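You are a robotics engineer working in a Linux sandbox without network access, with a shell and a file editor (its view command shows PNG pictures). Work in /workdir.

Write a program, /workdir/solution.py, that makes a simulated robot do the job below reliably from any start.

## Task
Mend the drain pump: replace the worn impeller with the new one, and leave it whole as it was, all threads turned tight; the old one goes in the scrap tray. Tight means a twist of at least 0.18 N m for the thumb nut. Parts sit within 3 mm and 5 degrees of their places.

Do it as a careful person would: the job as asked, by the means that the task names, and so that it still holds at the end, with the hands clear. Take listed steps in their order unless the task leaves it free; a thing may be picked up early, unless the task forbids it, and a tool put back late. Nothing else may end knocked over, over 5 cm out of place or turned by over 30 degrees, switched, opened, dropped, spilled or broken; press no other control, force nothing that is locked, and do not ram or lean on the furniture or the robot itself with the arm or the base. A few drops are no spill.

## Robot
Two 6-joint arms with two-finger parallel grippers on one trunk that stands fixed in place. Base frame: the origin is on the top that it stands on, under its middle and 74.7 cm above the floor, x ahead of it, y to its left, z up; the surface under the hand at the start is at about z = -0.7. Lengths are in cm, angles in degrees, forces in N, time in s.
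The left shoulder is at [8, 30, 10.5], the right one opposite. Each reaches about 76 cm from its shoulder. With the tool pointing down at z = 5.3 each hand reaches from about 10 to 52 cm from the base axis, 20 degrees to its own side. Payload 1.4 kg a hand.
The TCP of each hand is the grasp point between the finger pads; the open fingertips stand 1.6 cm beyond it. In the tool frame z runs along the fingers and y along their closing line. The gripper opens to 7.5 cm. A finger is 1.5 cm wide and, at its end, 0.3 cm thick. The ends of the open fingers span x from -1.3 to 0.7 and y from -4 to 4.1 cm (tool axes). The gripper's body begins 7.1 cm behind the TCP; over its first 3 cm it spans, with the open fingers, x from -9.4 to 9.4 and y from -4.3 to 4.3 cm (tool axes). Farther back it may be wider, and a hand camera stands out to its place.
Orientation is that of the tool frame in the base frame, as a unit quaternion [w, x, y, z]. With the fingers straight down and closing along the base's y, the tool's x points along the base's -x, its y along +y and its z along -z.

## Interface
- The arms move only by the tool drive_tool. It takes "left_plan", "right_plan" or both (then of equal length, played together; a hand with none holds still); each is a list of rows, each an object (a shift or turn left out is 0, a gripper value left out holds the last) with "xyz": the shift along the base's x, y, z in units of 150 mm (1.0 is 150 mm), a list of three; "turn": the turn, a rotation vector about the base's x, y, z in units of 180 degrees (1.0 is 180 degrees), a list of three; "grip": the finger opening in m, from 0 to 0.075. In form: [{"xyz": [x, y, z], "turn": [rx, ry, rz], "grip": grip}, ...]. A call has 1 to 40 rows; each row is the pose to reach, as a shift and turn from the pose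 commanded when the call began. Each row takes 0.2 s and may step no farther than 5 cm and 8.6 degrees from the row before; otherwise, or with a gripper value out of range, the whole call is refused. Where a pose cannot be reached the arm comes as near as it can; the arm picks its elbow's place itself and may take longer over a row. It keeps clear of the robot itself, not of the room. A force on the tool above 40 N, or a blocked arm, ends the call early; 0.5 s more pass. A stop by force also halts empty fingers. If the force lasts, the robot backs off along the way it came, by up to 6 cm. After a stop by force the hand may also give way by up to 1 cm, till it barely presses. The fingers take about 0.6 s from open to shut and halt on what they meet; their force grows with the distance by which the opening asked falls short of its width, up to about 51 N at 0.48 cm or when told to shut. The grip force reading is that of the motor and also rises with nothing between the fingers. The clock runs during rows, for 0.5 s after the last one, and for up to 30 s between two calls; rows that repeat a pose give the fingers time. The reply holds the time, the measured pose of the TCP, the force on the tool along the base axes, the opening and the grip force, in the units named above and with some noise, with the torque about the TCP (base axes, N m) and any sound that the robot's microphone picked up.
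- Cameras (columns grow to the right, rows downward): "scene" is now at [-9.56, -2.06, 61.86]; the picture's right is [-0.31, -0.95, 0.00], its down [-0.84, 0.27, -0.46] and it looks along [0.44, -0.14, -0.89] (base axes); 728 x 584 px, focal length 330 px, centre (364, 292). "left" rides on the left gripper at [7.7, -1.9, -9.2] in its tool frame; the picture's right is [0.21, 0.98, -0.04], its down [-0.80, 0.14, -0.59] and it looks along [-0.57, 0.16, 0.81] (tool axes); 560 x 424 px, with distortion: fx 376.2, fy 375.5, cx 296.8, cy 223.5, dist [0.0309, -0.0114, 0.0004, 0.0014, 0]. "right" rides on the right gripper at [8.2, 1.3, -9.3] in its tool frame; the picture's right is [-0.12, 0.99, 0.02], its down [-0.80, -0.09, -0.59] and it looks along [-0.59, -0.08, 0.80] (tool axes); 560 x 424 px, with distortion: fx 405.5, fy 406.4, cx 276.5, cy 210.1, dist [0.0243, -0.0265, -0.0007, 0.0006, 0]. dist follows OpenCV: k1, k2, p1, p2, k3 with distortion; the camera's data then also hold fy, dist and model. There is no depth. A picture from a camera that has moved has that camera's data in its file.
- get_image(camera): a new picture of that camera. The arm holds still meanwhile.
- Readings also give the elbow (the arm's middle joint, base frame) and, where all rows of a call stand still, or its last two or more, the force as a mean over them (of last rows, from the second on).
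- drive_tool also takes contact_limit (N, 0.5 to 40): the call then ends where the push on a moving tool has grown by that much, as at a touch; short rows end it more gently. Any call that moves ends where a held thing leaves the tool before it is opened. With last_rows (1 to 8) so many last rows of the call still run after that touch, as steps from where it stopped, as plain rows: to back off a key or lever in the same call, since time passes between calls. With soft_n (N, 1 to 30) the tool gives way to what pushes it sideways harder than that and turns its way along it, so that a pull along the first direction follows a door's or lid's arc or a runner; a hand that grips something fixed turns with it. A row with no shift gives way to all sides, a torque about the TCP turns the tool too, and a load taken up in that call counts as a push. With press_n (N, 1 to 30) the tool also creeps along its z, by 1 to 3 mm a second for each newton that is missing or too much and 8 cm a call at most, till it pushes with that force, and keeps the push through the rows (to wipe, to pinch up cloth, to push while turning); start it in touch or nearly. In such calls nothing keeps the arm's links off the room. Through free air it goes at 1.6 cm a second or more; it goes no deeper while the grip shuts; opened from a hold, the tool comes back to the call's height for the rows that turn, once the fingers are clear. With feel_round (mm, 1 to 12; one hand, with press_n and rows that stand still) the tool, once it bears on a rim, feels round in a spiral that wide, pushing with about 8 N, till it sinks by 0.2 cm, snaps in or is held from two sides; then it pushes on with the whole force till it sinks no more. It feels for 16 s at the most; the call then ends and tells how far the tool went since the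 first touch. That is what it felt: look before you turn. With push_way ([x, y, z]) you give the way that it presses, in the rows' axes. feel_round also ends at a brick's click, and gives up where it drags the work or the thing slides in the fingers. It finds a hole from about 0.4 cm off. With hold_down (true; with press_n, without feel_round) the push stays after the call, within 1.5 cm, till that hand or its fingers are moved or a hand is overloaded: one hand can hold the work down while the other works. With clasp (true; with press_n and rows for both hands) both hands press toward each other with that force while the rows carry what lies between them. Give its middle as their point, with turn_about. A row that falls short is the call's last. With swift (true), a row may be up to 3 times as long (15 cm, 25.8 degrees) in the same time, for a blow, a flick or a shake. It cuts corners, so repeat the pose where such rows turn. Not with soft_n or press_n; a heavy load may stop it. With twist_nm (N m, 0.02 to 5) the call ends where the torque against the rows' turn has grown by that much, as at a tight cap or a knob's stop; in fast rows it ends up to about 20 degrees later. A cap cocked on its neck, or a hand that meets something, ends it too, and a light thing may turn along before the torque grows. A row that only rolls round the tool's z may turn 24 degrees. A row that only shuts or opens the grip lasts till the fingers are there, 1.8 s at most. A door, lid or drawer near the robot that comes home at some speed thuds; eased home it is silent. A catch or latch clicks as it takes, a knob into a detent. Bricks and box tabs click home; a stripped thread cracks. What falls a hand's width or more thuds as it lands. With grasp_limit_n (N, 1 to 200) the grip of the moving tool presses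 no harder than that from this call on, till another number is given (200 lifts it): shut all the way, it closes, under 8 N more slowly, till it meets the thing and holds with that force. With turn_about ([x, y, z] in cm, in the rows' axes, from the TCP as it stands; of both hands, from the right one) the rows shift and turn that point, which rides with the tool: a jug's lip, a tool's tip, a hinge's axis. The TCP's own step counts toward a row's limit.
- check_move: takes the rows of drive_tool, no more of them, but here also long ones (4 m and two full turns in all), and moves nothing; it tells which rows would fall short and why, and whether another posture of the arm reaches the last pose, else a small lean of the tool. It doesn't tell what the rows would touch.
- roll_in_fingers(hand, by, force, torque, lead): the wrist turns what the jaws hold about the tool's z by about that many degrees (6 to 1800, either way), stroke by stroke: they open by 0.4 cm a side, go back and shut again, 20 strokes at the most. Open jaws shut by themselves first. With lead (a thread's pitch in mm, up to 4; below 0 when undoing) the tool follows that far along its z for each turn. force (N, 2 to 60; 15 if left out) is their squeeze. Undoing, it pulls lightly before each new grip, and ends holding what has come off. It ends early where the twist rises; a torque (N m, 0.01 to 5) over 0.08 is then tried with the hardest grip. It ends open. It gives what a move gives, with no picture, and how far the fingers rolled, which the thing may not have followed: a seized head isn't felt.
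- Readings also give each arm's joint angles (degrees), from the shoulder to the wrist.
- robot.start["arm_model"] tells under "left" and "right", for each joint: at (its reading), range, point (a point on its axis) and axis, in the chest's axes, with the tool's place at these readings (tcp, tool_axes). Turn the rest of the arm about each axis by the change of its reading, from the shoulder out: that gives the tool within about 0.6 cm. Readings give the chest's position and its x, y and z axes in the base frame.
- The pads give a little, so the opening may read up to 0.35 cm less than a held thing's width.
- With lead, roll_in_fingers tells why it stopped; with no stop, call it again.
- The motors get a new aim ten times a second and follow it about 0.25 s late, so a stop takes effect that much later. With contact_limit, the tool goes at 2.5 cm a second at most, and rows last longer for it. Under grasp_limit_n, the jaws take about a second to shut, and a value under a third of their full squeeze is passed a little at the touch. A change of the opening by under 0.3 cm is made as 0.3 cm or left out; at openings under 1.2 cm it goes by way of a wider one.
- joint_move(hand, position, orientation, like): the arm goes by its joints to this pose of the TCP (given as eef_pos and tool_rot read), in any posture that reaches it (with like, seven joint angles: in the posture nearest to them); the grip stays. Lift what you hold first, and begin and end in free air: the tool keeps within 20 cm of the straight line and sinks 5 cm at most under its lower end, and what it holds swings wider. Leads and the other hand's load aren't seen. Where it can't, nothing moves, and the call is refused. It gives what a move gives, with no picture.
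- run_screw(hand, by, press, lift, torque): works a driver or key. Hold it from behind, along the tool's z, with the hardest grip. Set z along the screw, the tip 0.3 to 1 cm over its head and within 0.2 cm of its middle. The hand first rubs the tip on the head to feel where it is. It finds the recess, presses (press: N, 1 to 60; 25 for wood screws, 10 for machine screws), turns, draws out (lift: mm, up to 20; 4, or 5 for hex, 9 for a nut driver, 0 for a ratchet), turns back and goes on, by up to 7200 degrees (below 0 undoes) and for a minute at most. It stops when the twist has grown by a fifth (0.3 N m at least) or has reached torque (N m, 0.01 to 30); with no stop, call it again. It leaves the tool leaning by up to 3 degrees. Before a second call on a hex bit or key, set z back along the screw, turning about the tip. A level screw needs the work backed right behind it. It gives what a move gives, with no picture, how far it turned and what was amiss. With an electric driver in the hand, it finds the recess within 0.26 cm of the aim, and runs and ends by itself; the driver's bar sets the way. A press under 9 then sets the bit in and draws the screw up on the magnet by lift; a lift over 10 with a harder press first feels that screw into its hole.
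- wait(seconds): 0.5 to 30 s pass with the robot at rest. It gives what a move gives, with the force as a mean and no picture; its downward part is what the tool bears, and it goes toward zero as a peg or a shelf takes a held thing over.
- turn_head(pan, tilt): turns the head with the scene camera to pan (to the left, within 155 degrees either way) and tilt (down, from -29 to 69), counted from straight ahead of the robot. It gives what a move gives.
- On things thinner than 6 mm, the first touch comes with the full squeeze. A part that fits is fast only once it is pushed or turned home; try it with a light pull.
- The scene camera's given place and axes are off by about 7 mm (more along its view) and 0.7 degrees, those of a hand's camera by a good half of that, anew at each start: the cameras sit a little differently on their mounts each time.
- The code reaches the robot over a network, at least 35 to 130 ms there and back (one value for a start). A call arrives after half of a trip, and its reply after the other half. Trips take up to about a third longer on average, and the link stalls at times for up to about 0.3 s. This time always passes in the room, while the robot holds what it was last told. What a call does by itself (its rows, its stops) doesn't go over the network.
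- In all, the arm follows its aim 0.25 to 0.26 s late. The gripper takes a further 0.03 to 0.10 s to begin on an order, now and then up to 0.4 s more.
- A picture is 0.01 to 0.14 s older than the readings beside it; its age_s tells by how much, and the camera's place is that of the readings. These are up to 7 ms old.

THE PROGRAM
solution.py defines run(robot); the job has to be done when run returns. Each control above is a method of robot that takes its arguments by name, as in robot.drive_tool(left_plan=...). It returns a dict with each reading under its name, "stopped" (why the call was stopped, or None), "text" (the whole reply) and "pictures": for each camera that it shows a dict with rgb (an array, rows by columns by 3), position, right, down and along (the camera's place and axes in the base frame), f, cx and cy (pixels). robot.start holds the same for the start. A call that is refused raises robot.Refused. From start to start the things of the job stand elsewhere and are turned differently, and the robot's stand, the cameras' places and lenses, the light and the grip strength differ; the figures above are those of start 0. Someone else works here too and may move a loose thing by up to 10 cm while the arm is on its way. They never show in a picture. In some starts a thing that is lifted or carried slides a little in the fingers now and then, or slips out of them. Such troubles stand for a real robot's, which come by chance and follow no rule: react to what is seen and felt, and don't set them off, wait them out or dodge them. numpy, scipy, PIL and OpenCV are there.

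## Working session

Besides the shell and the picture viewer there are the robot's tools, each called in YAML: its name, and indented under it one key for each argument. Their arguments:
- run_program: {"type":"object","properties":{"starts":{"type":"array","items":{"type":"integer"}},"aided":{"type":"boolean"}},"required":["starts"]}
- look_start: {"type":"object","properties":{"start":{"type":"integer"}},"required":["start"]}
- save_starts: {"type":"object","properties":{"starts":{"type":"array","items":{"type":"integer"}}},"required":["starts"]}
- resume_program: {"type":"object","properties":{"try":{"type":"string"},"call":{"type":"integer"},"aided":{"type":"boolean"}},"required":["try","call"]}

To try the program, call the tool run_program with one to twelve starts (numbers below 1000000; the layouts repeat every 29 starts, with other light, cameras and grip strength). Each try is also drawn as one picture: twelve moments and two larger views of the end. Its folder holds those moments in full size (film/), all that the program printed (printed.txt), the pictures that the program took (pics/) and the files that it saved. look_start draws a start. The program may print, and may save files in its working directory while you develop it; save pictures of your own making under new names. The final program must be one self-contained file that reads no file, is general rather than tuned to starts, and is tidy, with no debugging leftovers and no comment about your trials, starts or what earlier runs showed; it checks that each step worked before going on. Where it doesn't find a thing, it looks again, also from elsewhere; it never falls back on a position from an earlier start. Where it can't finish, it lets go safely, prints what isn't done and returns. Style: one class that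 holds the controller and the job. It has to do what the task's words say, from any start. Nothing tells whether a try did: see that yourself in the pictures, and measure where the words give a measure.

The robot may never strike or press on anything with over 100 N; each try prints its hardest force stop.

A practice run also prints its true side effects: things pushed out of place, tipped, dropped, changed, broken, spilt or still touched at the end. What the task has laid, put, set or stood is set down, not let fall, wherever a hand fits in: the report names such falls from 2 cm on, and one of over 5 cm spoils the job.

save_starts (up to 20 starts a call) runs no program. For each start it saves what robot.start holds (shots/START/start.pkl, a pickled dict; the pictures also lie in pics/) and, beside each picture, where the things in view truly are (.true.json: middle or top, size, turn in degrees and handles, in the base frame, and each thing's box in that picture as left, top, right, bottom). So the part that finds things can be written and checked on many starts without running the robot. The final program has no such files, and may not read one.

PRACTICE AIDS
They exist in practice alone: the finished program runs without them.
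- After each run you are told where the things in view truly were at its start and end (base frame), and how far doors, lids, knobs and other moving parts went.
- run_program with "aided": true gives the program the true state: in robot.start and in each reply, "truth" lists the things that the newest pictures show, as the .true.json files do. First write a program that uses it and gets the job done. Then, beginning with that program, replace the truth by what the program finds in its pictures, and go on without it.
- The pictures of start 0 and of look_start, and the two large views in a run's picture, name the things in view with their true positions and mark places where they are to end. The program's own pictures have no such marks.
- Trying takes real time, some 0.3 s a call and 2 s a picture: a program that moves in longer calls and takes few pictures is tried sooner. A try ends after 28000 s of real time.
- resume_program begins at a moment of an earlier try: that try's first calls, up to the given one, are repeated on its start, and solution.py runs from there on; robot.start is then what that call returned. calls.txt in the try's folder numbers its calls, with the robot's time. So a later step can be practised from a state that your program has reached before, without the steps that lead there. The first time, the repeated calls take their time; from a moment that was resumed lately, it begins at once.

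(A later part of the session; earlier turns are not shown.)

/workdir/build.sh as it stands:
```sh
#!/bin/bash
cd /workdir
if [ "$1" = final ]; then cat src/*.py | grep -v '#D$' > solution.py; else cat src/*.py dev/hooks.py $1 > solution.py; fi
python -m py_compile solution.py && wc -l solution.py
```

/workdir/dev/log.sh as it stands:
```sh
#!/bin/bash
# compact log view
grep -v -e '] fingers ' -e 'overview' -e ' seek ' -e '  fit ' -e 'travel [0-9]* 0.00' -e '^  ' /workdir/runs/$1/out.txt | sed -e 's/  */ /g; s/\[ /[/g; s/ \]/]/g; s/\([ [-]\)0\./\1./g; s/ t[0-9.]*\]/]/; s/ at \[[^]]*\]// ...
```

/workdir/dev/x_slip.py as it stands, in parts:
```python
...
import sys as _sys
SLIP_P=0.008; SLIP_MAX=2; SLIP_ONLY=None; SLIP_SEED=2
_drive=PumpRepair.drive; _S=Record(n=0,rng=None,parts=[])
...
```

```bash
cd /workdir && cat src/c_job.py | sed -n 620,1213p
```

```text
    def search(self, thing):
        """Look for a lost thing wherever it can still be, first where its colour shows."""
        air = carry(self.pump.pose, np.mgrid[-8:9:1.5, -8:9:1.5, 1:13:1.5].reshape(3, -1).T)
        spots = np.vstack([self.on_table(self.cells.reshape(-1, 2)) + 0.8 * Z, air])
        inside = clearance(np.c_[spots, 0 * spots[:, 0]][:, None], [self.leaflet, self.plate]) < 0
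        spots = spots[(self.inside_rim(spots) > 1) & ~inside]
        around = spots[:, None] + corners(drum(0.5 * thing.solids[0].half[1], (0, 0)))[::2]
        hope = -0.015 * norm((spots - place(thing.last_seen))[:, :2], axis=1)
        views, votes, dropped = [], 0, thing.where == "fallen" and thing is not self.tray
        for _ in range(20):
            head = self.overview()
            views.append(self.look())
            if (self.seated(views[-1], thing) if dropped
                    else self.seek(views[-1], thing) or self.seek(head, thing)):
                return head
            head.clues, views[-1].clues = self.clues(head, thing), self.clues(views[-1], thing)
            clues = support([head, views[-1]], around)
            votes += (np.maximum(clues.mean(-1) - 0.3, 0) + 2 * np.minimum(clues.max(-1) + 0.3, 0)).sum(0)
            spot = spots[(hope + np.tanh(votes)).argmax()]
            showing = [view for view in views if not lookup(view.mask, project(view, [spot]), 1)]
            self.note("inspect", thing.name, spot, votes[(hope + np.tanh(votes)).argmax()], len(showing))  #D
            if len(showing) > 3 and self.seek_fallen(showing[-5:], thing, spot):
                return head
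            hope -= 0.15 * (norm(spots - spot, axis=1) < 6)
            self.inspect(place(self.seat(thing)) if dropped and len(views) % 6 == 1 else spot, views)
        raise RuntimeError(f"the {thing.name} is not to be seen")

    def find(self, thing):
        """Find a lost thing and note how it lies."""
        self.map_table(self.search(thing))
        if thing.where == "pump":
            return
        flat = tilt(thing.pose) < 4 * DEG and thing.pose[2, 3] < self.table.pose[2, 3] + 0.35
        thing.where = "table" if flat else "fallen"
        if thing is self.worn and self.tray.pose is not None:
            if (abs(carry(inv(self.tray.pose) @ thing.pose, part_balls(thing)[:, :3])) < (6.5, 5, 5)).all():
                thing.where = "tray"
        if thing is self.bar and thing.pose[:3, 0] @ thing.last_seen[:3, 0] < 0:
            thing.pose = thing.pose @ HALF_TURN
        self.note("found", thing.name, thing.where, _cmp(thing.name, thing.pose, thing.solids))  #D

    # ------------------------------------------------------------ getting ready

    def survey(self):
        """Find the things of the job and calibrate the nearer arm on the pump."""
        views = [self.overview()]
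        self.leaflet.pose, size = find_leaflet(views[0], self.table.pose[2, 3])
        self.leaflet.solids = sized("leaflet", size)
        self.arm = self.arms[int(self.reading["head pan, tilt"][0] < 0)]
        swings = [45, 85, 0]
        while not self.find_pump(views[-1]):
            if not swings:
                raise RuntimeError("the pump is not to be seen")
            self.make_way(swings.pop(0) * DEG)
            views.append(self.overview())
        self.map_bench(views[-1])
        self.arm = min(self.arms, key=lambda arm: norm(place(self.pump.pose) - BASES[arm.side]))
        self.stand_clear()
        self.calibrate()
        views.append(self.overview())
        missing = [thing for thing in (self.tray, self.new)
                   if not any(self.seek(view, thing) for view in views[::-1])]
        for view in views:
            self.map_table(view)
        for thing in missing:
            thing.last_seen = self.pump.pose
            self.find(thing)
        self.free_tray()

    def free_tray(self):
        """Swing the idle arm outward if it stands by the tray and the walls leave room."""
        self.arm, swings = self.idle_arm(), np.array([-30, -20]) * DEG
        if abs(self.tray.pose[1, 3] - BASES[self.arm.side][1]) < 30:
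            for swing in swings[self.room(self.parked(swings), 7.5, self.obstacles()) > 3][:1]:
                with suppress(RuntimeError):
                    self.make_way(swing)
        self.arm = self.idle_arm()

    def sight(self, poses, points, gap):
        """The share of the points that the hand camera would see from each pose."""
        view = Record(**{**vars(self.arm.view), "pose": self.arm.mount})
        pixels = project(view, carry(inv(poses), points))
        return (lookup(self.finger_mask(view, SAME, gap), pixels, 1) == 0).mean(-1)

    def landmarks(self):
        return np.vstack([carry(thing.pose, part_balls(thing)[:, :3]) for thing in self.assembly()])

    def calibrate(self):
        """Look at the pump from several sides; solve for the arm's errors and the pump's place."""
        arm, rough, visited, sightings = self.arm, self.pump.pose, [], []
        while len(sightings) < 7:
            margin = 2.5 if len(sightings) < 3 else 2
            poses = self.leaned([shift(place(self.pump.pose)) @ spin(Z, yaw * DEG)
                                 @ shift((-back, 0, height)) @ spin(Y, -lean * DEG) @ DOWN
                                 for yaw in range(0, 360, 15) for back, height, lean in
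                                 ((0, 15.5, 0), (4, 15.5, 0), (8, 15, 10), (12, 13, 20), (12, 7, 10))])
            seen = self.sight(poses, self.landmarks(), 7.5)
            seen *= self.room(poses, 7.5, self.obstacles()) > margin
            if len(visited) > 20 or not seen.any():
                raise RuntimeError("the hand camera can't make out the pump")
            poses, seen = poses[seen > 0.7 * seen.max()], seen[seen > 0.7 * seen.max()]
            joints = self.joints(poses) * (1, 1, 1, 1, 1, 0.4)
            if visited:
                worth = seen * norm(joints[:, None] - visited, axis=2).min(1)
            else:
                worth = seen - 0.3 * abs(joints[:, 5]) - tilt(poses @ DOWN)
            visited.append(joints[worth.argmax()])
            if self.find_way(poses[worth.argmax()], 7.5, margin) is None:
                continue
            self.travel(poses[worth.argmax()], 7.5, margin)
            view = self.look()
            self.fit_fingers(view)
            view.pose = self.tool() @ arm.mount
            motion, match = self.fit_pump(view, 1.2 / (1 + 0.6 * len(sightings)), 50)
            if match > GOOD_MATCH:
                view.pose, view.joints = inv(motion) @ view.pose, joint_angles(arm.side, self.read_pose(arm))
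                view.scale, view.pump = self.measure_scale(view), inv(view.pose) @ self.pump.pose
                sightings.append(view)
                self.set_scale(np.median([view.scale for view in sightings]))
                rough = rough @ self.face_pump(sightings)
                self.solve_arm(sightings, rough)

    def measure_scale(self, view):
        """The size of the pump at which it seems just as far off as its plate, which is of one size."""
        for _ in range(3):
            spread, frame = leeway(0.4, 0.1), self.pump.pose
            plate, pump = (norm(place(inv(view.pose) @ self.fit([view], things, frame, spread, 4)[0] @ frame))
                           for things in ([self.plate], [self.pump, *self.assembly()[2:]]))
            self.set_scale(self.scale * plate / pump)
            view.pose = inv(self.fit_pump(view, 0.4, 5)[0]) @ view.pose
        return self.scale

    def face_pump(self, views):
        """Fit the pump to each view both ways round; keeps the better and tells its turn."""
        def fits(way):
            for view in views:
                view.pose = self.pump.pose @ inv(view.pump @ way)
                motion, match = self.fit_pump(view, 0.3, 2)
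                yield match, inv(view.pose) @ motion @ self.pump.pose

        tried = [(*zip(*fits(way)), way) for way in (SAME, HALF_TURN)]
        _, poses, way = max(tried, key=lambda entry: sum(entry[0]))
        self.note("face", [np.mean(entry[0]) for entry in tried])  #D
        for view, view.pump in zip(views, poses):
            view.pose = self.pump.pose @ inv(view.pump)
        return way

    def solve_arm(self, views, rough):
        """Fit the arm's errors and the pump's pose to the views and to the head's rough pose."""
        arm = self.arm
        joints, seen = np.array([view.joints for view in views]), np.array([view.pump for view in views])
        usual = np.r_[ARM_ERRORS[0], place(rough), heading(rough)]
        spread = np.r_[ARM_ERRORS[1], 0.25, 0.25, 0.3, 0.7 * DEG]

        def pump(state):
            return shift(state[11:14]) @ spin(Z, state[14])

        def misfit(state):
            cameras = base_error(state) @ tool_pose(arm.side, joints + state[:6]) @ arm.mount
            error = inv(pump(state) @ up(6)) @ cameras @ seen @ up(6)
            return np.r_[place(error).ravel() / 0.08, rotation(error).ravel() / (0.25 * DEG),
                         (state - usual) / spread]

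        state = least_squares(misfit, usual, loss="soft_l1", f_scale=2, x_scale=spread).x
        self.note("solve", state[:6] / DEG, state[6:9], state[9:11] / DEG, round(self.scale, 4), "rms", misfit(state)[:-15].reshape(2, -1).std(1))  #D
        arm.errors, arm.anchor = state[:11], base_error(state)
        self.set_pump(pump(state))
        self.table.pose = up(state[13] - PLATE)

    # ------------------------------------------------------------ taking a part

    def blind(self, poses):
        """How much of what lies between the fingers the leaflet hides as the hand nears the poses."""
        eyes = place(poses @ up(-4) @ self.arm.mount)
        return np.mean([hidden(place(poses @ shift(2 * way)), eyes, [self.leaflet]) for way in (X, Y, -Y)], 0)

    def rate(self, poses, part):
        """How good the hand's poses at a part are: clear of all else, and easy on the wrist."""
        gap, near = self.opening(part), [thing for thing in self.assembly() if thing is not part]
        close = self.room(poses, gap, near)
        far = np.minimum(self.room(poses, gap, self.obstacles(part, *near)),
                         self.room(self.leaned(up(part.free) @ poses), gap, self.obstacles(part, *near)))
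        worth = 3 * np.minimum(close, 0.5) + np.minimum(far, 2.5) - 0.4 * abs(self.joints(poses)[:, 5])
        return np.where(np.minimum(close, far) > -0.3, worth - 6 * self.blind(poses), -np.inf)

    def rate_at_pump(self, poses, part):
        """Like rate, but the camera should also see the pump, and a nut needs room to turn."""
        worth = self.rate(poses, part) + 3 * self.sight(up(2) @ poses, self.landmarks(), part.width)
        if part.name == "thumb nut":
            worth -= 20 * norm(poses[:, None, :3, 0] - self.stroke(part)[:, :3, 0], axis=2).min(1)
        return worth

    def choose(self, options, worth, part):
        if np.isinf(worth.max()):
            raise RuntimeError(f"there is no room for the hand at the {part.name}")
        return options[worth.argmax()]

    def opening(self, part):
        return part.span + OPENING

    def grasps(self, part):
        """The tool's poses in the frame of a part at which the fingers can take it."""
        angles = np.arange(0, 360, 15)
        angles = angles[np.minimum(angles % 180, -angles % 180) <= part.slant] * DEG
        return spin(Z, angles) @ shift((-0.15, 0, part.tips * self.scale + FINGERTIP)) @ DOWN

    def odd_grasp(self, part):
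        """A grasp from any side, by which the part can be set down as upright as may be."""
        options, worth = [(None, 0)], [-np.inf]
        for span, grasps, bites in random_grasps(part, self.random):
            tools, others = part.pose @ grasps, self.obstacles(part)
            fine = self.room(tools, span + 0.3, [part, self.table]) > 0.1
            way = [tools, tools @ up(-2), tools @ up(-4), up(part.free) @ tools]
            rooms = np.min([self.room(tools[fine], max(span - 0.6, 0), others),
                            *(self.room(poses[fine], span + OPENING, others) for poses in way)], axis=0)
            merits = 2 * np.minimum(rooms, 0.5) + np.minimum(bites[fine], 0.6) - 6 * self.blind(tools[fine])
            for grasp, merit in zip(grasps[fine][rooms > -0.2], merits[rooms > -0.2]):
                options.append((grasp, span))
                worth.append(merit - 0.1 * (norm(place(grasp)) + span) - 0.3 * tilt(grasp @ DOWN)
                             - 2 * tilt(resting(part, grasp, span)))
        grasp, part.span = self.choose(options, np.array(worth), part)
        self.note("odd", part.name, part.span, place(grasp), tilt(grasp @ DOWN) / DEG, tilt(part.pose @ grasp @ DOWN) / DEG, np.isfinite(worth).sum())  #D
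        return grasp

    def reach_into_pump(self, part):
        """Bring the open fingers round a part that sits on the pump."""
        grasps = self.grasps(part)
        grasp = self.choose(grasps, self.rate_at_pump(part.pose @ grasps, part), part)
        self.travel(self.leaned(up(part.free) @ part.pose @ grasp), self.opening(part))
        if not self.take_bearings(self.look()):
            raise RuntimeError(f"the pump doesn't look as it should at the {part.name}")
        self.glide(part.pose @ grasp)
        self.settle(part.pose @ grasp)
        self.take_bearings(self.look())

    def reach_for(self, part):
        """Bring the open fingers round a loose part, following it if it is moved.

        Tells whether the grasp is a square one, by which the part can be fitted.
        """
        grasps = self.grasps(part)
        later = self.rate_at_pump(self.seat(part) @ grasps, part) if part.fold == 1 else 0
        for attempt in range(6):
            if part.pose is None:
                part.where = "fallen" if attempt > 1 else part.where
                self.find(part)
            part.span = part.width * self.scale
            worth, yaw = self.rate(part.pose @ grasps, part) + later, heading(part.pose)
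            square = part.where != "fallen" and np.isfinite(worth.max())
            grasp = grasps[worth.argmax()] if square else self.odd_grasp(part)
            self.travel(self.leaned(part.pose @ grasp @ up(-4)), self.opening(part))
            if self.follow(part) > 1:
                continue
            if square and part is not self.bar:
                grasp = spin(Z, yaw - heading(part.pose)) @ grasp
            self.glide(part.pose @ grasp @ up(-1.8))
            self.glide(part.pose @ grasp)
            self.settle(part.pose @ grasp)
            if self.follow(part) < 0.3:
                return square
            self.glide(self.leaned(self.aim() @ up(-4)))
        raise RuntimeError(f"the {part.name} is not where it was seen")

    def follow(self, thing):
        """Look at a loose thing from the hand; tells how far it is from where it was thought."""
        view, before, fits = self.look(), thing.pose, []
        if thing.where == "fallen":
            motion, match = self.fit([view], [thing], before, leeway(0.2, 0.5), 6)
< truncated lines 269-292 >
...art):
        """Take a part off the pump or from where it lies; tells whether the grasp is square."""
        part.span, square = part.width * self.scale, True
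        if part.where == "pump":
            self.reach_into_pump(part)
            if part.name == "thumb nut":
                self.unscrew(part)
        else:
            square = self.reach_for(part)
        part.hold = inv(self.tool()) @ part.pose
        self.close_on(part)
        if square:
            part.hold = shift(-Y * carry(part.hold, [part.tips * Z])[0]) @ part.hold
        if square and part is self.bar:
            part.hold = spin(Z, -np.arctan(part.hold[1, 0] / part.hold[0, 0])) @ part.hold
        self.held, part.where = part, "hand"
        part.least_gap = (0.87 if square else 0.4) * self.read("finger_gap")
        self.rise(part.free, 0.4)
        self.check_hold(self.look())
        return square

    # ------------------------------------------------------------ the nuts

    def stroke(self, nut):
        """The hand's poses, counter-clockwise, over the widest turn that it can give a nut."""
        angles = np.arange(0, 720, 4) * DEG
        poses = self.seat(nut) @ spin(Z, angles) @ self.grasps(nut)[0]
        free = self.room(poses, self.opening(nut) - 0.5, self.things(nut, self.leaflet)) > 0
        free &= self.room(poses, 0, self.obstacles(*self.assembly())) > 0.7
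        free &= self.in_reach(poses, 5 * DEG)
        runs = np.flatnonzero(np.diff(np.r_[0, free, 0])).reshape(-1, 2)
        first, last = max(runs, key=np.ptp, default=(0, 0))
        if last - first < 8:
            raise RuntimeError("there is no room to turn the thumb nut")
        return poses[first:last]

    def swing(self, poses, gap=None, **options):
        """Run along a stroke from where the hand is to its end."""
        here = np.argmin(norm(rotation(poses @ inv(self.aim())), axis=1))
        return self.drive([self.aim(), *poses[here:][::-5][::-1]], gap, swift=True, **options)

    def unscrew(self, nut):
        """Turn a nut back till a light pull lifts it."""
        stroke, turns = self.stroke(nut), 0
        self.note("stroke", 4 * len(stroke))  #D
        while turns < 2 * THREAD / PITCH:
            poses = up(min(turns * PITCH, THREAD)) @ stroke
            self.swing(poses[::-1], self.opening(nut) - 0.5)
            self.close_on(nut)
            self.swing(poses)
            turns += (len(stroke) - 1) / 90
            if turns * PITCH > THREAD + 0.02:
                before = self.tool()[2, 3]
                self.rise(0.9, 0.3)
                self.note("pull", turns, self.tool()[2, 3] - before)  #D
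                if self.tool()[2, 3] - before > 0.4:
                    nut.pose = self.tool() @ inv(self.grasps(nut)[0])
                    return
                self.rise(-0.9)
        raise RuntimeError("the thumb nut doesn't come off")

    def screw_tight(self, nut):
        """Run a nut down its stud till it resists, then tighten it."""
        stroke, turns, snug = self.stroke(nut), 0, False
        self.held, nut.where = None, "pump"
        while turns < 2 * THREAD / PITCH:
            nut.pose = up(max(THREAD - turns * PITCH, 0)) @ self.seat(nut)
            poses = nut.pose @ inv(self.seat(nut)) @ stroke
            self.swing(poses, self.opening(nut) - 0.5)
            self.close_on(nut)
            if snug and self.tighten(poses[::-1][:35]):
                return
            snug = self.swing(poses[::-1], twist_nm=0.2) or self.read("wrist_torque")[2] > 0.18
            turns += (len(stroke) - 1) / 90
            self.note("run", turns, bool(snug), self.read("wrist_torque")[2])  #D
        raise RuntimeError("the thumb nut doesn't get tight")

    def tighten(self, poses):
        """Turn a gripped nut on in small steps; tells whether the twist got well over TIGHT."""
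        twists = [0]
        for pose in poses:
            self.drive([pose] * 3)
            twists.append(self.read("wrist_torque")[2])
            if np.mean(twists[-2:]) >= 2.2 * TIGHT:
                break
        self.note("tight", twists[-4:], len(twists))  #D
        return np.sort(twists)[-2:].mean() >= 1.8 * TIGHT

    # ------------------------------------------------------------ putting a part

    def free_poses(self, part):
        """Poses of the held part on the bare top that the arm can give it."""
        space = cv2.distanceTransform(self.bare.astype(np.uint8), cv2.DIST_L2, 3) / 2
        spots = self.on_table(self.cells[::3, ::3][space[::3, ::3] > 2])
        vacant = clearance(np.c_[spots, np.ones(len(spots))][:, None], self.things()) > 0
        spots = spots[vacant & (self.inside_rim(spots) > 10)]
        poses = (shift(spots)[:, None] @ spin(Z, np.arange(0, 360, 20) * DEG)).reshape(-1, 4, 4)
        poses = poses @ resting(part, inv(part.hold), part.span)
        poses = poses[self.in_reach(up(5) @ poses @ inv(part.hold), 12 * DEG)]
        outline = carry(poses, part_balls(part)[:, :3])[..., :2]
        return poses[lookup(space, 2 * (outline - self.cells[0, 0])[..., ::-1]).min(1) > 0.7]

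    def lay_down(self, part):
        """Set the held part on a free piece of the top, in easy reach."""
        self.map_table(self.overview())
        poses = self.random.permutation(self.free_poses(part))[:1500]
        tools = poses @ inv(part.hold)
        room = self.room(tools, self.opening(part), self.obstacles(), part)
        reach = norm(place(poses) - BASES[self.arm.side], axis=1)
        worth = (np.minimum(room, 2.5) - 0.04 * norm(place(poses) - place(self.pump.pose), axis=1)
                 - 0.3 * abs(self.joints(tools)[:, 5]) - 0.15 * np.maximum(abs(reach - 28) - 7, 0))
        askew = tilt(part.hold @ DOWN) > 10 * DEG
        shunned = [thing for thing in self.obstacles() if askew or thing is self.new]
        worth += 0.3 * np.minimum(clearance(carry_balls(poses, part_balls(part)), shunned), 6)
        worth -= 6 * self.blind(tools)
        if not (room > 0.8).any():
            raise RuntimeError(f"there is no free place for the {part.name}")
        best = np.where(room > 0.8, worth, -np.inf).argmax()
        self.note("spot", part.name, len(poses), place(poses[best])[:2], room[best], reach[best], tilt(poses[best]) / DEG, tilt(tools[best] @ DOWN) / DEG)  #D
        self.set_down(part, poses[best], "table")

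    def scrap(self, part):
        """Set the held part in the scrap tray."""
        for _ in range(5):
            if self.tray.pose is None:
                self.find(self.tray)
            upright = np.array([self.tray.pose @ shift((x, 0, TRAY_FLOOR)) @ spin(Z, yaw * DEG) @ inv(part.hold)
                                for x in (-2, 0, 2) for yaw in range(0, 360, 15)])
            tools = up(-5) @ self.leaned(up(5) @ upright)
            worth = (np.minimum(self.room(tools, self.opening(part), self.obstacles(), part), 2)
                     - 2 * tilt(tools @ DOWN) - 0.3 * abs(self.joints(tools)[:, 5]))
            goal = inv(self.tray.pose) @ tools[worth.argmax()]
            self.travel(up(5) @ self.tray.pose @ goal)
            if self.follow(self.tray) < 1:
                self.set_down(part, self.tray.pose @ goal @ part.hold, "tray")
                return
        raise RuntimeError("the scrap tray is not where it was seen")

    def set_down(self, part, pose, where):
        self.travel(up(3) @ pose @ inv(part.hold))
        self.check_hold(self.look())
        way = place(pose) - place(part.pose)
        lowest = carry(part.pose, part_balls(part)[:, :3])[:, 2].min()
        way[2] = self.table.pose[2, 3] + TRAY_FLOOR * (where == "tray") + 0.5 - lowest
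        self.glide(shift(way) @ self.aim(), 0.7)
        self.touch_down(2.5)
        part.pose = self.tool() @ part.hold
        self.note("down", part.name, place(part.pose), self.table.pose[2, 3])  #D
        self.let_go(part, where)
        pose = part.pose
        if tilt(pose) > 40 * DEG or self.follow(part) > 2:
            part.pose = pose
            self.miss(part)
            raise RuntimeError(f"the {part.name} doesn't lie as it was set down")

    def let_go(self, part, where):
        self.held, part.where = None, where
        self.drive([up(0.35 * (where != "pump")) @ self.aim()], self.opening(part))
        self.rise(part.free)

    def sight_in(self, part):
        """Measure where the held part and the pump are, both in one picture."""
        view = self.look()
        if not (self.check_hold(view) and self.take_bearings(view)):
            raise RuntimeError(f"the {part.name} can't be made out over the pump")

    def line_up(self, part, goal):
        """Hold a part exactly over its seat."""
        for _ in range(3):
            self.glide(goal @ inv(part.hold))
            self.settle(goal @ inv(part.hold), 0.1, place(part.hold))
            self.sight_in(part)
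            error = inv(goal) @ self.tool() @ part.hold
            self.note("line up", part.name, place(error), rotation(error) / DEG)  #D
            if norm(place(error)[:2]) < 0.13 and tilt(error) < 2.5 * DEG:
                return

    def ease_down(self, part, seat, start, end, radius):
        """Lower the held part over its seat, circling; tells the height that it got to."""
        rows = np.arange(1, 300 * radius ** 2 + 4)
        share = rows / len(rows)
        size = radius * np.minimum(np.minimum(0.3 + share, 1), (len(rows) - rows) / 2)
        offsets = np.c_[size * np.cos(rows), size * np.sin(rows), start + (end - start) * share ** 0.7]
        twist = size / STUD * np.sin(rows / 2.3) * (part is self.bar)
        self.drive(seat @ shift(offsets) @ spin(Z, twist) @ inv(part.hold))
        error = inv(seat) @ self.tool() @ part.hold
        self.note("ease", part.name, end, radius, place(error), self.read("ft_force"))  #D
        return error[2, 3]

    def slide_on(self, part, seat, rest):
        """Slide the held part down till it rests; where it catches, line it up anew."""
        height, radii = part.entry * self.scale, [0.12, 0.2, 0.28, 0.2, 0.35, 0.28, 0.35]
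        while radii:
            self.line_up(part, seat @ up(height + 0.3))
            aim, radius = height + 0.15, radii.pop(0)
            while True:
                start, aim = aim, max(aim - 0.8, rest - 0.5)
                height, radius = self.ease_down(part, seat, start, aim, radius), 0.12
                if aim <= rest - 0.5 and height < rest + 0.2:
                    return
                if height > max(aim + 0.35, rest + 0.2):
                    break
        raise RuntimeError(f"the {part.name} doesn't go on")

    def mount(self, part):
        """Fit the held part to its seat on the pump."""
        seats = self.seat(part) @ spin(Z, np.arange(part.fold) * 2 * np.pi / part.fold)
        seat = self.choose(seats, self.rate_at_pump(seats @ inv(part.hold), part), part)
        above = seat @ up(part.free * self.scale + 0.3)
        self.travel(self.leaned(above @ inv(part.hold)))
        self.sight_in(part)
        self.glide(self.leaned(above @ inv(part.hold)))
        self.slide_on(part, seat, {"thumb nut": THREAD, "shaft clip": 0.17}.get(part.name, 0))
        if part is self.clip:
            self.press_home()
        if part.name == "thumb nut":
            self.screw_tight(part)
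        part.pose = part.last_seen = self.seat(part)
        self.let_go(part, "pump")
        if not self.seated(self.look(), part):
            raise RuntimeError(f"the {part.name} doesn't sit in its place")

    def press_home(self):
        """Press the held clip down, harder and harder, till it snaps on."""
        for steps in range(1, 10):
            self.rise(-0.4, 0.2)
            self.note("press", steps, self.tool()[2, 3], self.read("ft_force"))  #D
            if "snap" in self.reading["text"]:
                return self.rise(0.4 * steps + 0.3)
            if self.read("ft_force")[2] > 32:
                break
        raise RuntimeError("the shaft clip doesn't snap on")

    # ------------------------------------------------------------ the whole job

    def back_off(self, part):
        """After a mishap, draw the hand clear of the work and empty it."""
        if not self.held:
            self.grip(self.opening(part))
        near_pump = norm((place(self.tool()) - place(self.pump.pose))[:2]) < 8
        floor = (self.seat(part) if near_pump else self.table.pose)[2, 3]
        self.rise(max(floor + (part.free + part.tips + 2) * self.scale - self.aim()[2, 3], 0))
        if self.held:
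            self.lay_down(part)

    def move(self, part, put):
        """Take a part and put it in its next place, afresh as often as something goes wrong."""
        for attempt in range(12):
            try:
                if attempt:
                    self.back_off(part)
                if part.pose is None:
                    self.find(part)
                elif put == self.lay_down and part.where == "table":
                    return
                else:
                    self.map_table(self.overview())
                if part.where == "tray":
                    return
                if self.take(part):
                    return put(part)
            except RuntimeError as mishap:
                print(f"Mishap: {mishap}.")
                self.note("MISHAP", mishap, [f.name for f in _tb.extract_tb(mishap.__traceback__)][1:], place(self.tool()))  #D
                in_doubt = ("fallen",) if part.name == "thumb nut" else ("fallen", "pump")
                if part.where in in_doubt and part.pose is not None:
                    self.miss(part)
        raise RuntimeError(f"the {part.name} could not be put in its place")

    def withdraw(self):
        """Empty the hand, if need be onto what is below it, and draw it clear of the work."""
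        for attempt in range(5):
            try:
                if self.held and attempt > 1:
                    self.touch_down(30)
                    self.let_go(self.held, "fallen")
                if self.part:
                    self.back_off(self.part)
                return self.travel(self.parked())
            except RuntimeError as mishap:
                print(f"Mishap: {mishap}.")

    def run(self):
        covers = [*self.nuts, self.bar, self.housing, self.clip]
        steps = [*((part, self.lay_down, "taken off") for part in covers),
                 (self.worn, self.scrap, "scrapped"),
                 *((part, self.mount, "fitted") for part in (self.new, *covers[::-1]))]
        try:
            self.survey()
            while steps:
                self.part, put, _ = steps[0]
                self.note("=== STEP", self.part.name, put.__name__)  #D
                self.move(self.part, put)
                steps.pop(0)
            print("The pump is mended.")
        except RuntimeError as failure:
            print(f"Stopped because {failure}. Not done:",
                  ", ".join(f"{part.name} {deed}" for part, _, deed in steps))
        self.withdraw()


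def run(robot):
    PumpRepair(robot).run()
```

```bash
cd /workdir && sed -e "s/SLIP_P=0.008; SLIP_MAX=2; SLIP_ONLY=None; SLIP_SEED=2/SLIP_P=0.03; SLIP_MAX=2; SLIP_ONLY=['thumb nut']; SLIP_SEED=5/" dev/x_slip.py > dev/x_nut.py && bash build.sh dev/x_nut.py && cat dev/mis.sh dev/rng.sh
```

```text
1854 solution.py
#!/bin/bash
# mishap digest of a run
for d in /workdir/runs/$1_start${2:-*}; do r=$(basename $d); echo "## $r"; bash /workdir/dev/log.sh $r 200 | grep -e FORCED -e MISHAP -e '] found ' | sed -e "s/\['.*//; s/the //g; s/thumb //; s/shaft //; s/clamp //; s/ impeller//; s/ yaw [^ ]*//; s/MISHAP //; s/stopped in row.*limit at/FORCE/; s/(readings.*//" | grep -v 'slipped out' | uniq -c | sed -e 's/^ *1 //; s/^ *//' | tr '\n' ';' | cut -c1-${3:-700}; echo; done
#!/bin/bash
# rng.sh RUN FROM TO [width]
bash /workdir/dev/log.sh $1 ${4:-130} | awk -v a=$2 -v b=$3 '{n=substr($1,2)+0} n>=a&&n<=b' | head -${5:-40}
```

run_program:
  starts: [254,244,245,246,247,248,249,250]
  aided: true

```text
start 254: the program ran to its end; ended at 949 s after 539 calls; force stops 0; side effects: none; picture: runs/036_start254/film.png
truly, at the start (base frame, cm): new impeller middle [17.2, -16.2, 0.6], turned -15.0 degrees; pump housing middle [27.5, -36.4, 8.3], turned -50.0 degrees; clamp bar middle [28.7, -35.3, 9.1], turned -50.0 degrees; thumb nut middle [25.4, -31.3, 9.9], turned -50.0 degrees; thumb nut middle [32.0, -39.4, 10.1], turned -63.0 degrees; scrap top [50.5, -51.8, -0.2], turned -65.0 degrees; scrap tray middle [50.5, -51.8, 0.9], turned -65.0 degrees; leaflet middle [44.9, -14.8, 12.7], turned -65.0 degrees
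truly, at the end (base frame, cm): pump housing middle [27.5, -36.4, 8.3], turned -51.0 degrees; clamp bar middle [28.7, -35.4, 9.1], turned -50.0 degrees; thumb nut middle [25.4, -31.3, 9.9], turned 107.0 degrees; thumb nut middle [32.0, -39.4, 9.9], turned 24.0 degrees; worn impeller middle [50.4, -50.5, 1.0], turned -36.0 degrees; scrap top [50.5, -51.8, -0.2], turned -65.0 degrees; leaflet middle [44.9, -14.8, 12.7], turned -65.0 degrees; scrap tray middle [50.5, -51.8, 0.9], turned -65.0 degrees
The pump is mended.

start 244: the program ran to its end; ended at 1541 s after 673 calls; force stops 0; side effects: none; picture: runs/036_start244/film.png
truly, at the start (base frame, cm): new impeller middle [11.8, -19.3, 0.7], turned 136.0 degrees; pump housing middle [20.1, -12.6, 8.0], turned -76.0 degrees; clamp bar middle [21.6, -12.3, 8.7], turned -76.0 degrees; thumb nut middle [20.4, -7.6, 9.4], turned 58.0 degrees; thumb nut middle [22.8, -16.9, 9.4], turned -76.0 degrees; scrap top [33.5, -35.7, 0.0], turned -75.0 degrees; scrap tray middle [33.5, -35.7, 1.1], turned -75.0 degrees; dust filter middle [55.1, -35.7, 0.4], turned -60.0 degrees; leaflet middle [41.6, -0.5, 12.4], turned -71.0 degrees; trim sleeve middle [14.2, -46.3, 2.5], turned -49.0 degrees
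truly, at the end (base frame, cm): new impeller middle [11.8, -19.3, 0.7], turned 136.0 degrees; pump housing middle [20.1, -12.6, 8.0], turned -76.0 degrees; clamp bar middle [21.6, -12.3, 8.7], turned -76.0 degrees; thumb nut middle [24.5, 36.4, 0.8], turned -104.0 degrees; thumb nut middle [13.9, 2.0, 0.5], turned 54.0 degrees; scrap top [33.5, -35.7, 0.0], turned -75.0 degrees; scrap tray middle [33.5, -35.7, 1.1], turned -75.0 degrees; leaflet middle [41.6, -0.5, 12.4], turned -71.0 degrees; dust filter middle [55.1, -35.7, 0.4], turned -60.0 degrees
Stopped because the thumb nut could not be put in its place. Not done:

start 245: the program ran to its end; ended at 735 s after 455 calls; force stops 0; side effects: none; picture: runs/036_start245/film.png
truly, at the start (base frame, cm): new impeller middle [15.1, -22.6, 0.7], turned 55.0 degrees; pump housing middle [18.5, -9.5, 7.9], turned -80.0 degrees; clamp bar middle [19.9, -9.2, 8.6], turned -80.0 degrees; thumb nut middle [19.1, -4.5, 9.3], turned -80.0 degrees; thumb nut middle [20.7, -14.0, 9.3], turned -80.0 degrees; scrap top [30.6, -35.8, 0.0], turned -72.0 degrees; dust filter middle [45.5, -32.2, 0.4], turned -100.0 degrees; scrap tray middle [30.6, -35.8, 1.1], turned -72.0 degrees; leaflet middle [44.4, 1.5, 12.7], turned -61.0 degrees; trim sleeve middle [5.8, -46.1, 2.5], turned -38.0 degrees
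truly, at the end (base frame, cm): pump housing middle [18.5, -9.5, 7.9], turned -80.0 degrees; clamp bar middle [19.8, -9.2, 8.6], turned -81.0 degrees; thumb nut middle [19.1, -4.5, 9.3], turned 18.0 degrees; thumb nut middle [20.7, -14.0, 9.3], turned -178.0 degrees; worn impeller middle [31.1, -37.6, 1.1], turned 153.0 degrees; scrap top [30.6, -35.8, 0.0], turned -72.0 degrees; scrap tray middle [30.6, -35.8, 1.1], turned -72.0 degrees; dust filter middle [45.5, -32.2, 0.4], turned -100.0 degrees; leaflet middle [44.4, 1.5, 12.7], turned -61.0 degrees; trim sleeve middle [5.8, -46.1, 2.5], turned -38.0 degrees
The pump is mended.

start 246: the program ran to its end; ended at 755 s after 480 calls; force stops 1, the hardest at 40 N; side effects: none; picture: runs/036_start246/film.png
truly, at the start (base frame, cm): new impeller middle [13.8, 6.3, 0.5], turned 113.0 degrees; pump housing middle [17.6, 17.2, 8.5], turned -93.0 degrees; clamp bar middle [19.2, 17.1, 9.3], turned -93.0 degrees; thumb nut middle [19.5, 22.5, 10.2], turned 79.0 degrees; thumb nut middle [18.9, 11.7, 10.1], turned -93.0 degrees; scrap top [23.1, -12.2, -0.3], turned -84.0 degrees; leaflet middle [48.5, 24.0, 13.1], turned -110.0 degrees; dust filter middle [40.5, -18.8, 0.1], turned -64.0 degrees; scrap tray middle [23.1, -12.2, 0.8], turned -84.0 degrees; trim sleeve middle [-0.9, -14.5, 2.2], turned -83.0 degrees
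truly, at the end (base frame, cm): pump housing middle [17.5, 17.3, 8.5], turned -94.0 degrees; clamp bar middle [19.1, 17.2, 9.3], turned -94.0 degrees; shaft clip middle [19.2, 17.1, 8.7], turned -108.0 degrees; thumb nut middle [19.5, 22.5, 10.1], turned -136.0 degrees; thumb nut middle [18.9, 11.7, 10.1], turned 60.0 degrees; worn impeller middle [22.7, -10.0, 0.9], turned -130.0 degrees; scrap top [23.1, -12.2, -0.3], turned -84.0 degrees; leaflet middle [48.5, 24.0, 13.1], turned -110.0 degrees; dust filter middle [40.5, -18.8, 0.1], turned -64.0 degrees; scrap tray middle [23.1, -12.2, 0.8], turned -84.0 degrees; trim sleeve middle [-0.9, -14.5, 2.2], turned -83.0 degrees
The pump is mended.

start 247: the program ran to its end; ended at 1203 s after 776 calls; force stops 0; side effects: none; picture: runs/036_start247/film.png
truly, at the start (base frame, cm): new impeller middle [13.9, 5.3, 0.7], turned -96.0 degrees; pump housing middle [13.1, 16.9, 8.0], turned -91.0 degrees; clamp bar middle [14.5, 16.9, 8.7], turned -91.0 degrees; thumb nut middle [14.6, 21.7, 9.6], turned -148.0 degrees; thumb nut middle [14.5, 12.0, 9.6], turned -140.0 degrees; scrap top [19.6, -11.5, 0.0], turned -95.0 degrees; leaflet middle [42.6, 24.4, 12.5], turned -96.0 degrees; dust filter middle [34.5, -15.4, 0.5], turned -36.0 degrees; scrap tray middle [19.6, -11.5, 1.1], turned -95.0 degrees
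truly, at the end (base frame, cm): pump housing middle [13.1, 16.8, 8.0], turned -91.0 degrees; clamp bar middle [14.5, 16.8, 8.7], turned -91.0 degrees; shaft clip middle [14.5, 16.9, 8.2], turned -91.0 degrees; thumb nut middle [14.6, 21.7, 9.4], turned 170.0 degrees; thumb nut middle [14.5, 12.0, 9.4], turned -98.0 degrees; worn impeller middle [19.7, -9.6, 1.1], turned -110.0 degrees; scrap top [19.6, -11.5, 0.0], turned -95.0 degrees; leaflet middle [42.6, 24.4, 12.5], turned -96.0 degrees; dust filter middle [34.5, -15.4, 0.5], turned -36.0 degrees; scrap tray middle [19.6, -11.5, 1.1], turned -95.0 degrees; trim sleeve middle [-4.6, -13.5, 2.5], turned -127.0 degrees
The pump is mended.

start 248: the program ran to its end; ended at 788 s after 496 calls; force stops 0; side effects: none; picture: runs/036_start248/film.png
truly, at the start (base frame, cm): new impeller middle [25.7, -35.9, 0.9], turned -29.0 degrees; pump housing middle [18.7, -21.9, 8.9], turned -84.0 degrees; clamp bar middle [20.4, -21.8, 9.7], turned -84.0 degrees; thumb nut middle [19.8, -16.3, 10.5], turned -84.0 degrees; thumb nut middle [20.9, -27.2, 10.5], turned -84.0 degrees; leaflet middle [49.4, -20.5, 13.0], turned -88.0 degrees; scrap tray middle [29.2, -48.7, 1.1], turned -71.0 degrees; dust filter middle [50.6, -49.0, 0.5], turned -88.0 degrees; trim sleeve middle [5.8, -56.0, 2.5], turned -39.0 degrees
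truly, at the end (base frame, cm): pump housing middle [18.7, -22.0, 8.9], turned -84.0 degrees; clamp bar middle [20.3, -21.9, 9.7], turned -84.0 degrees; thumb nut middle [19.8, -16.3, 10.5], turned -20.0 degrees; thumb nut middle [20.9, -27.2, 10.5], turned -79.0 degrees; worn impeller middle [29.9, -50.7, 1.3], turned -115.0 degrees; scrap top [29.2, -48.7, 0.0], turned -71.0 degrees; scrap tray middle [29.2, -48.7, 1.1], turned -71.0 degrees; leaflet middle [49.4, -20.5, 13.0], turned -88.0 degrees; trim sleeve middle [5.8, -56.0, 2.5], turned -39.0 degrees; dust filter middle [50.6, -49.0, 0.5], turned -88.0 degrees
The pump is mended.

start 249: the program ran to its end; ended at 2499 s after 874 calls; force stops 0; side effects: none; picture: runs/036_start249/film.png
truly, at the start (base frame, cm): new impeller middle [17.0, -0.3, 0.5], turned 153.0 degrees; pump housing middle [16.3, -16.1, 8.4], turned -98.0 degrees; clamp bar middle [17.9, -16.3, 9.2], turned -98.0 degrees; thumb nut middle [18.7, -11.0, 10.2], turned 22.0 degrees; thumb nut middle [17.1, -21.7, 10.0], turned -98.0 degrees; leaflet middle [45.5, -22.7, 11.7], turned -86.0 degrees; scrap tray middle [19.8, -44.7, 0.7], turned -101.0 degrees; dust filter middle [38.6, -56.2, 0.1], turned -98.0 degrees; trim sleeve middle [-1.4, -46.0, 2.1], turned -57.0 degrees
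truly, at the end (base frame, cm): new impeller middle [17.0, -0.3, 0.5], turned 153.0 degrees; pump housing middle [16.3, -16.1, 8.4], turned -98.0 degrees; clamp bar middle [17.9, -16.3, 9.2], turned -98.0 degrees; thumb nut middle [18.7, -11.0, 10.2], turned 22.0 degrees; scrap top [19.8, -44.7, -0.4], turned -101.0 degrees; scrap tray middle [19.8, -44.7, 0.7], turned -101.0 degrees; leaflet middle [45.7, -22.7, 11.7], turned -86.0 degrees; dust filter middle [38.6, -56.2, 0.1], turned -98.0 degrees; trim sleeve middle [-1.4, -46.0, 2.1], turned -57.0 degrees
Stopped because the thumb nut could not be put in its place. Not done:

start 250: the program ran to its end; ended at 726 s after 442 calls; force stops 0; side effects: none; picture: runs/036_start250/film.png
truly, at the start (base frame, cm): new impeller middle [27.0, 35.5, 0.9], turned 65.0 degrees; pump housing middle [17.2, 12.2, 8.1], turned -91.0 degrees; clamp bar middle [18.7, 12.1, 8.8], turned -91.0 degrees; thumb nut middle [18.8, 17.0, 9.6], turned 24.0 degrees; thumb nut middle [18.6, 7.3, 9.6], turned -133.0 degrees; scrap top [24.3, -13.5, 0.2], turned -86.0 degrees; dust filter middle [36.0, -24.7, 0.6], turned -111.0 degrees; leaflet middle [49.7, 15.1, 12.8], turned -107.0 degrees; scrap tray middle [24.3, -13.5, 1.3], turned -86.0 degrees; trim sleeve middle [-1.5, -17.7, 2.7], turned -136.0 degrees
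truly, at the end (base frame, cm): pump housing middle [17.2, 12.2, 8.1], turned -92.0 degrees; clamp bar middle [18.7, 12.2, 8.8], turned -92.0 degrees; shaft clip middle [18.7, 12.1, 8.3], turned -105.0 degrees; thumb nut middle [18.8, 17.0, 9.6], turned -167.0 degrees; thumb nut middle [18.6, 7.3, 9.6], turned -15.0 degrees; worn impeller middle [24.7, -12.1, 1.3], turned -70.0 degrees; scrap top [24.3, -13.5, 0.2], turned -86.0 degrees; dust filter middle [36.0, -24.7, 0.6], turned -111.0 degrees; leaflet middle [49.7, 15.1, 12.8], turned -107.0 degrees; scrap tray middle [24.3, -13.5, 1.3], turned -86.0 degrees; trim sleeve middle [-1.5, -17.7, 2.7], turned -136.0 degrees
The pump is mended.
```

```bash
cd /workdir && bash dev/mis.sh 036 '*' 1500
```

```text
## 036_start244
[24] found scrap tray table err [-.18 .14 .02] tilt .3/0;[66] FORCED nut travel [-1.7 1.06 11.81];[81] found nut fallen err [-.07 .41 .08] tilt 44.8/45;[144] FORCED nut travel [-5.41 1.04 10.61];[169] found nut fallen err [-.37 .41 .28] tilt 90.6/90;[177] fingers didn't close on nut ;[232] nut is not to be seen ;[287] nut is not to be seen ;[344] nut is not to be seen ;[399] nut is not to be seen ;[454] nut is not to be seen ;[512] nut is not to be seen ;[569] nut is not to be seen ;[607] found nut fallen err [-.25 .5 .19] tilt 92.2/90;[607] there is no room for hand at nut ;[622] found nut fallen err [-.53 1.29 .01] tilt 161.9/90;[622] there is no room for hand at nut ;[670] nut is not to be seen ;

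## 036_start245
[24] found scrap tray table err [.04 .02 -.05] tilt .1/0;[121] FORCED nut travel [-12.77 -1.31 7.13];[137] found nut table err [-.08 .4 .11] tilt 3.2/0;

## 036_start246
[287] FORCE 40 N ;[324] FORCED nut rise [-20.04 6.51 -.53];[339] found nut table err [.28 .11 .21] tilt 1.2/0;

## 036_start247
[59] FORCED nut travel [4. 1.12 10.59];[74] found nut fallen err [.07 .1 .07] tilt .7/0;[396] FORCED nut travel [-4.83 .12 9.88];[409] found nut fallen err [4.72 .46 -5.83] tilt 44.8/90;[419] found nut fallen err [-1.77 1.59 -.87] tilt 115.5/90;[419] there is no room for hand at nut ;[437] found nut fallen err [-.01 .11 .05] tilt 92.0/90;[454] found nut fallen err [2.79 .82 -2.92] tilt 100.3/90;[470] found nut fallen err [-.08 .01 .02] tilt 87.2/90;[480] fingers didn't close on nut ;[496] found nut fallen err [-.55 -.22 .25] tilt 48.3/90;[518] found nut table err [.52 .36 -.15] tilt .0/45;[530] found nut fallen err [-.16 .28 .04] tilt 46.7/45;

## 036_start248
[378] FORCED nut travel [-13.15 -5.66 5.8];[396] found nut fallen err [.04 -.04 .34] tilt 5.0/0;

## 036_start249
[57] FORCED nut travel [6.64 4.06 9.33];[72] found nut fallen err [.19 -.31 .65] tilt 175.7/180;[78] fingers didn't close on nut ;[91] found nut fallen err [-.05 -.25 .74] tilt 176.1/174;[107] found nut fallen err [.08 -.17 .52] tilt 175.6/174;[134] found nut fallen err [16.63 -12.14 -9.32] tilt 178.1/0;[150] nut doesn't lie as it was set down ;[165] found nut fallen err [-.19 -.55 .74] tilt 89.7/90;[183] found nut fallen err [-.23 -.27 .97] tilt 89.8/90;[195] found nut fallen err [-.23 -.35 .87] tilt 88.9/90;[207] found nut fallen err [-.28 -.33 .88] tilt 88.3/90;[219] found nut fallen err [-.31 -.35 .84] tilt 90.1/90;[231] found nut fallen err [-.26 -.39 .84] tilt 89.0/90;[233] nut is not where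 it was seen ;[249] found nut fallen err [-.21 -.3 1.01] tilt 91.7/90;[261] found nut fallen err [-.29 -.33 .81] tilt 91.2/90;[277] found nut fallen err [-.34 -.37 .83] tilt 92.6/90;[293] found nut fallen err [-.29 -.36 .88] tilt 90.9/90;[305] found nut fallen err [-.21 -.31 .82] tilt 89.6/90;[317] found nut fallen err [-.26 -.35 .86] tilt 91.1/90;[319] nut is not where it was seen ;[335] found nut fallen err [-.29 -.34 .88] tilt 88.9/90;[354] found nut fallen err [-.27 -.44 .85] tilt 88.9/90;[373] found nut fallen err [-.24 -.37 .85] tilt 90.9/90;[389] found nut fallen err [-.23 -.47 .82] tilt 87.7/90;[408] found nut fallen err [-.25 -.35 .74] tilt 87.3/90;[420] found nut fallen err [-.26 -.31 .89] tilt 86.5/90;[422] nut is not where it was seen ;[434] found nut fallen err [-.2 -.3 .

## 036_start250
[374] FORCED nut rise [-3.79 12.65 -1.49];

## 036_start254
[354] FORCED nut travel [6.56 -1.18 10.83];[372] found nut fallen err [.34 -.23 .03] tilt 177.6/180;[389] nut doesn't lie as it was set down ;[405] found nut fallen err [.23 -.25 .07] tilt 90.4/90;[425] nut doesn't lie as it was set down ;[441] found nut fallen err [.07 .03 .14] tilt 45.1/44;
```

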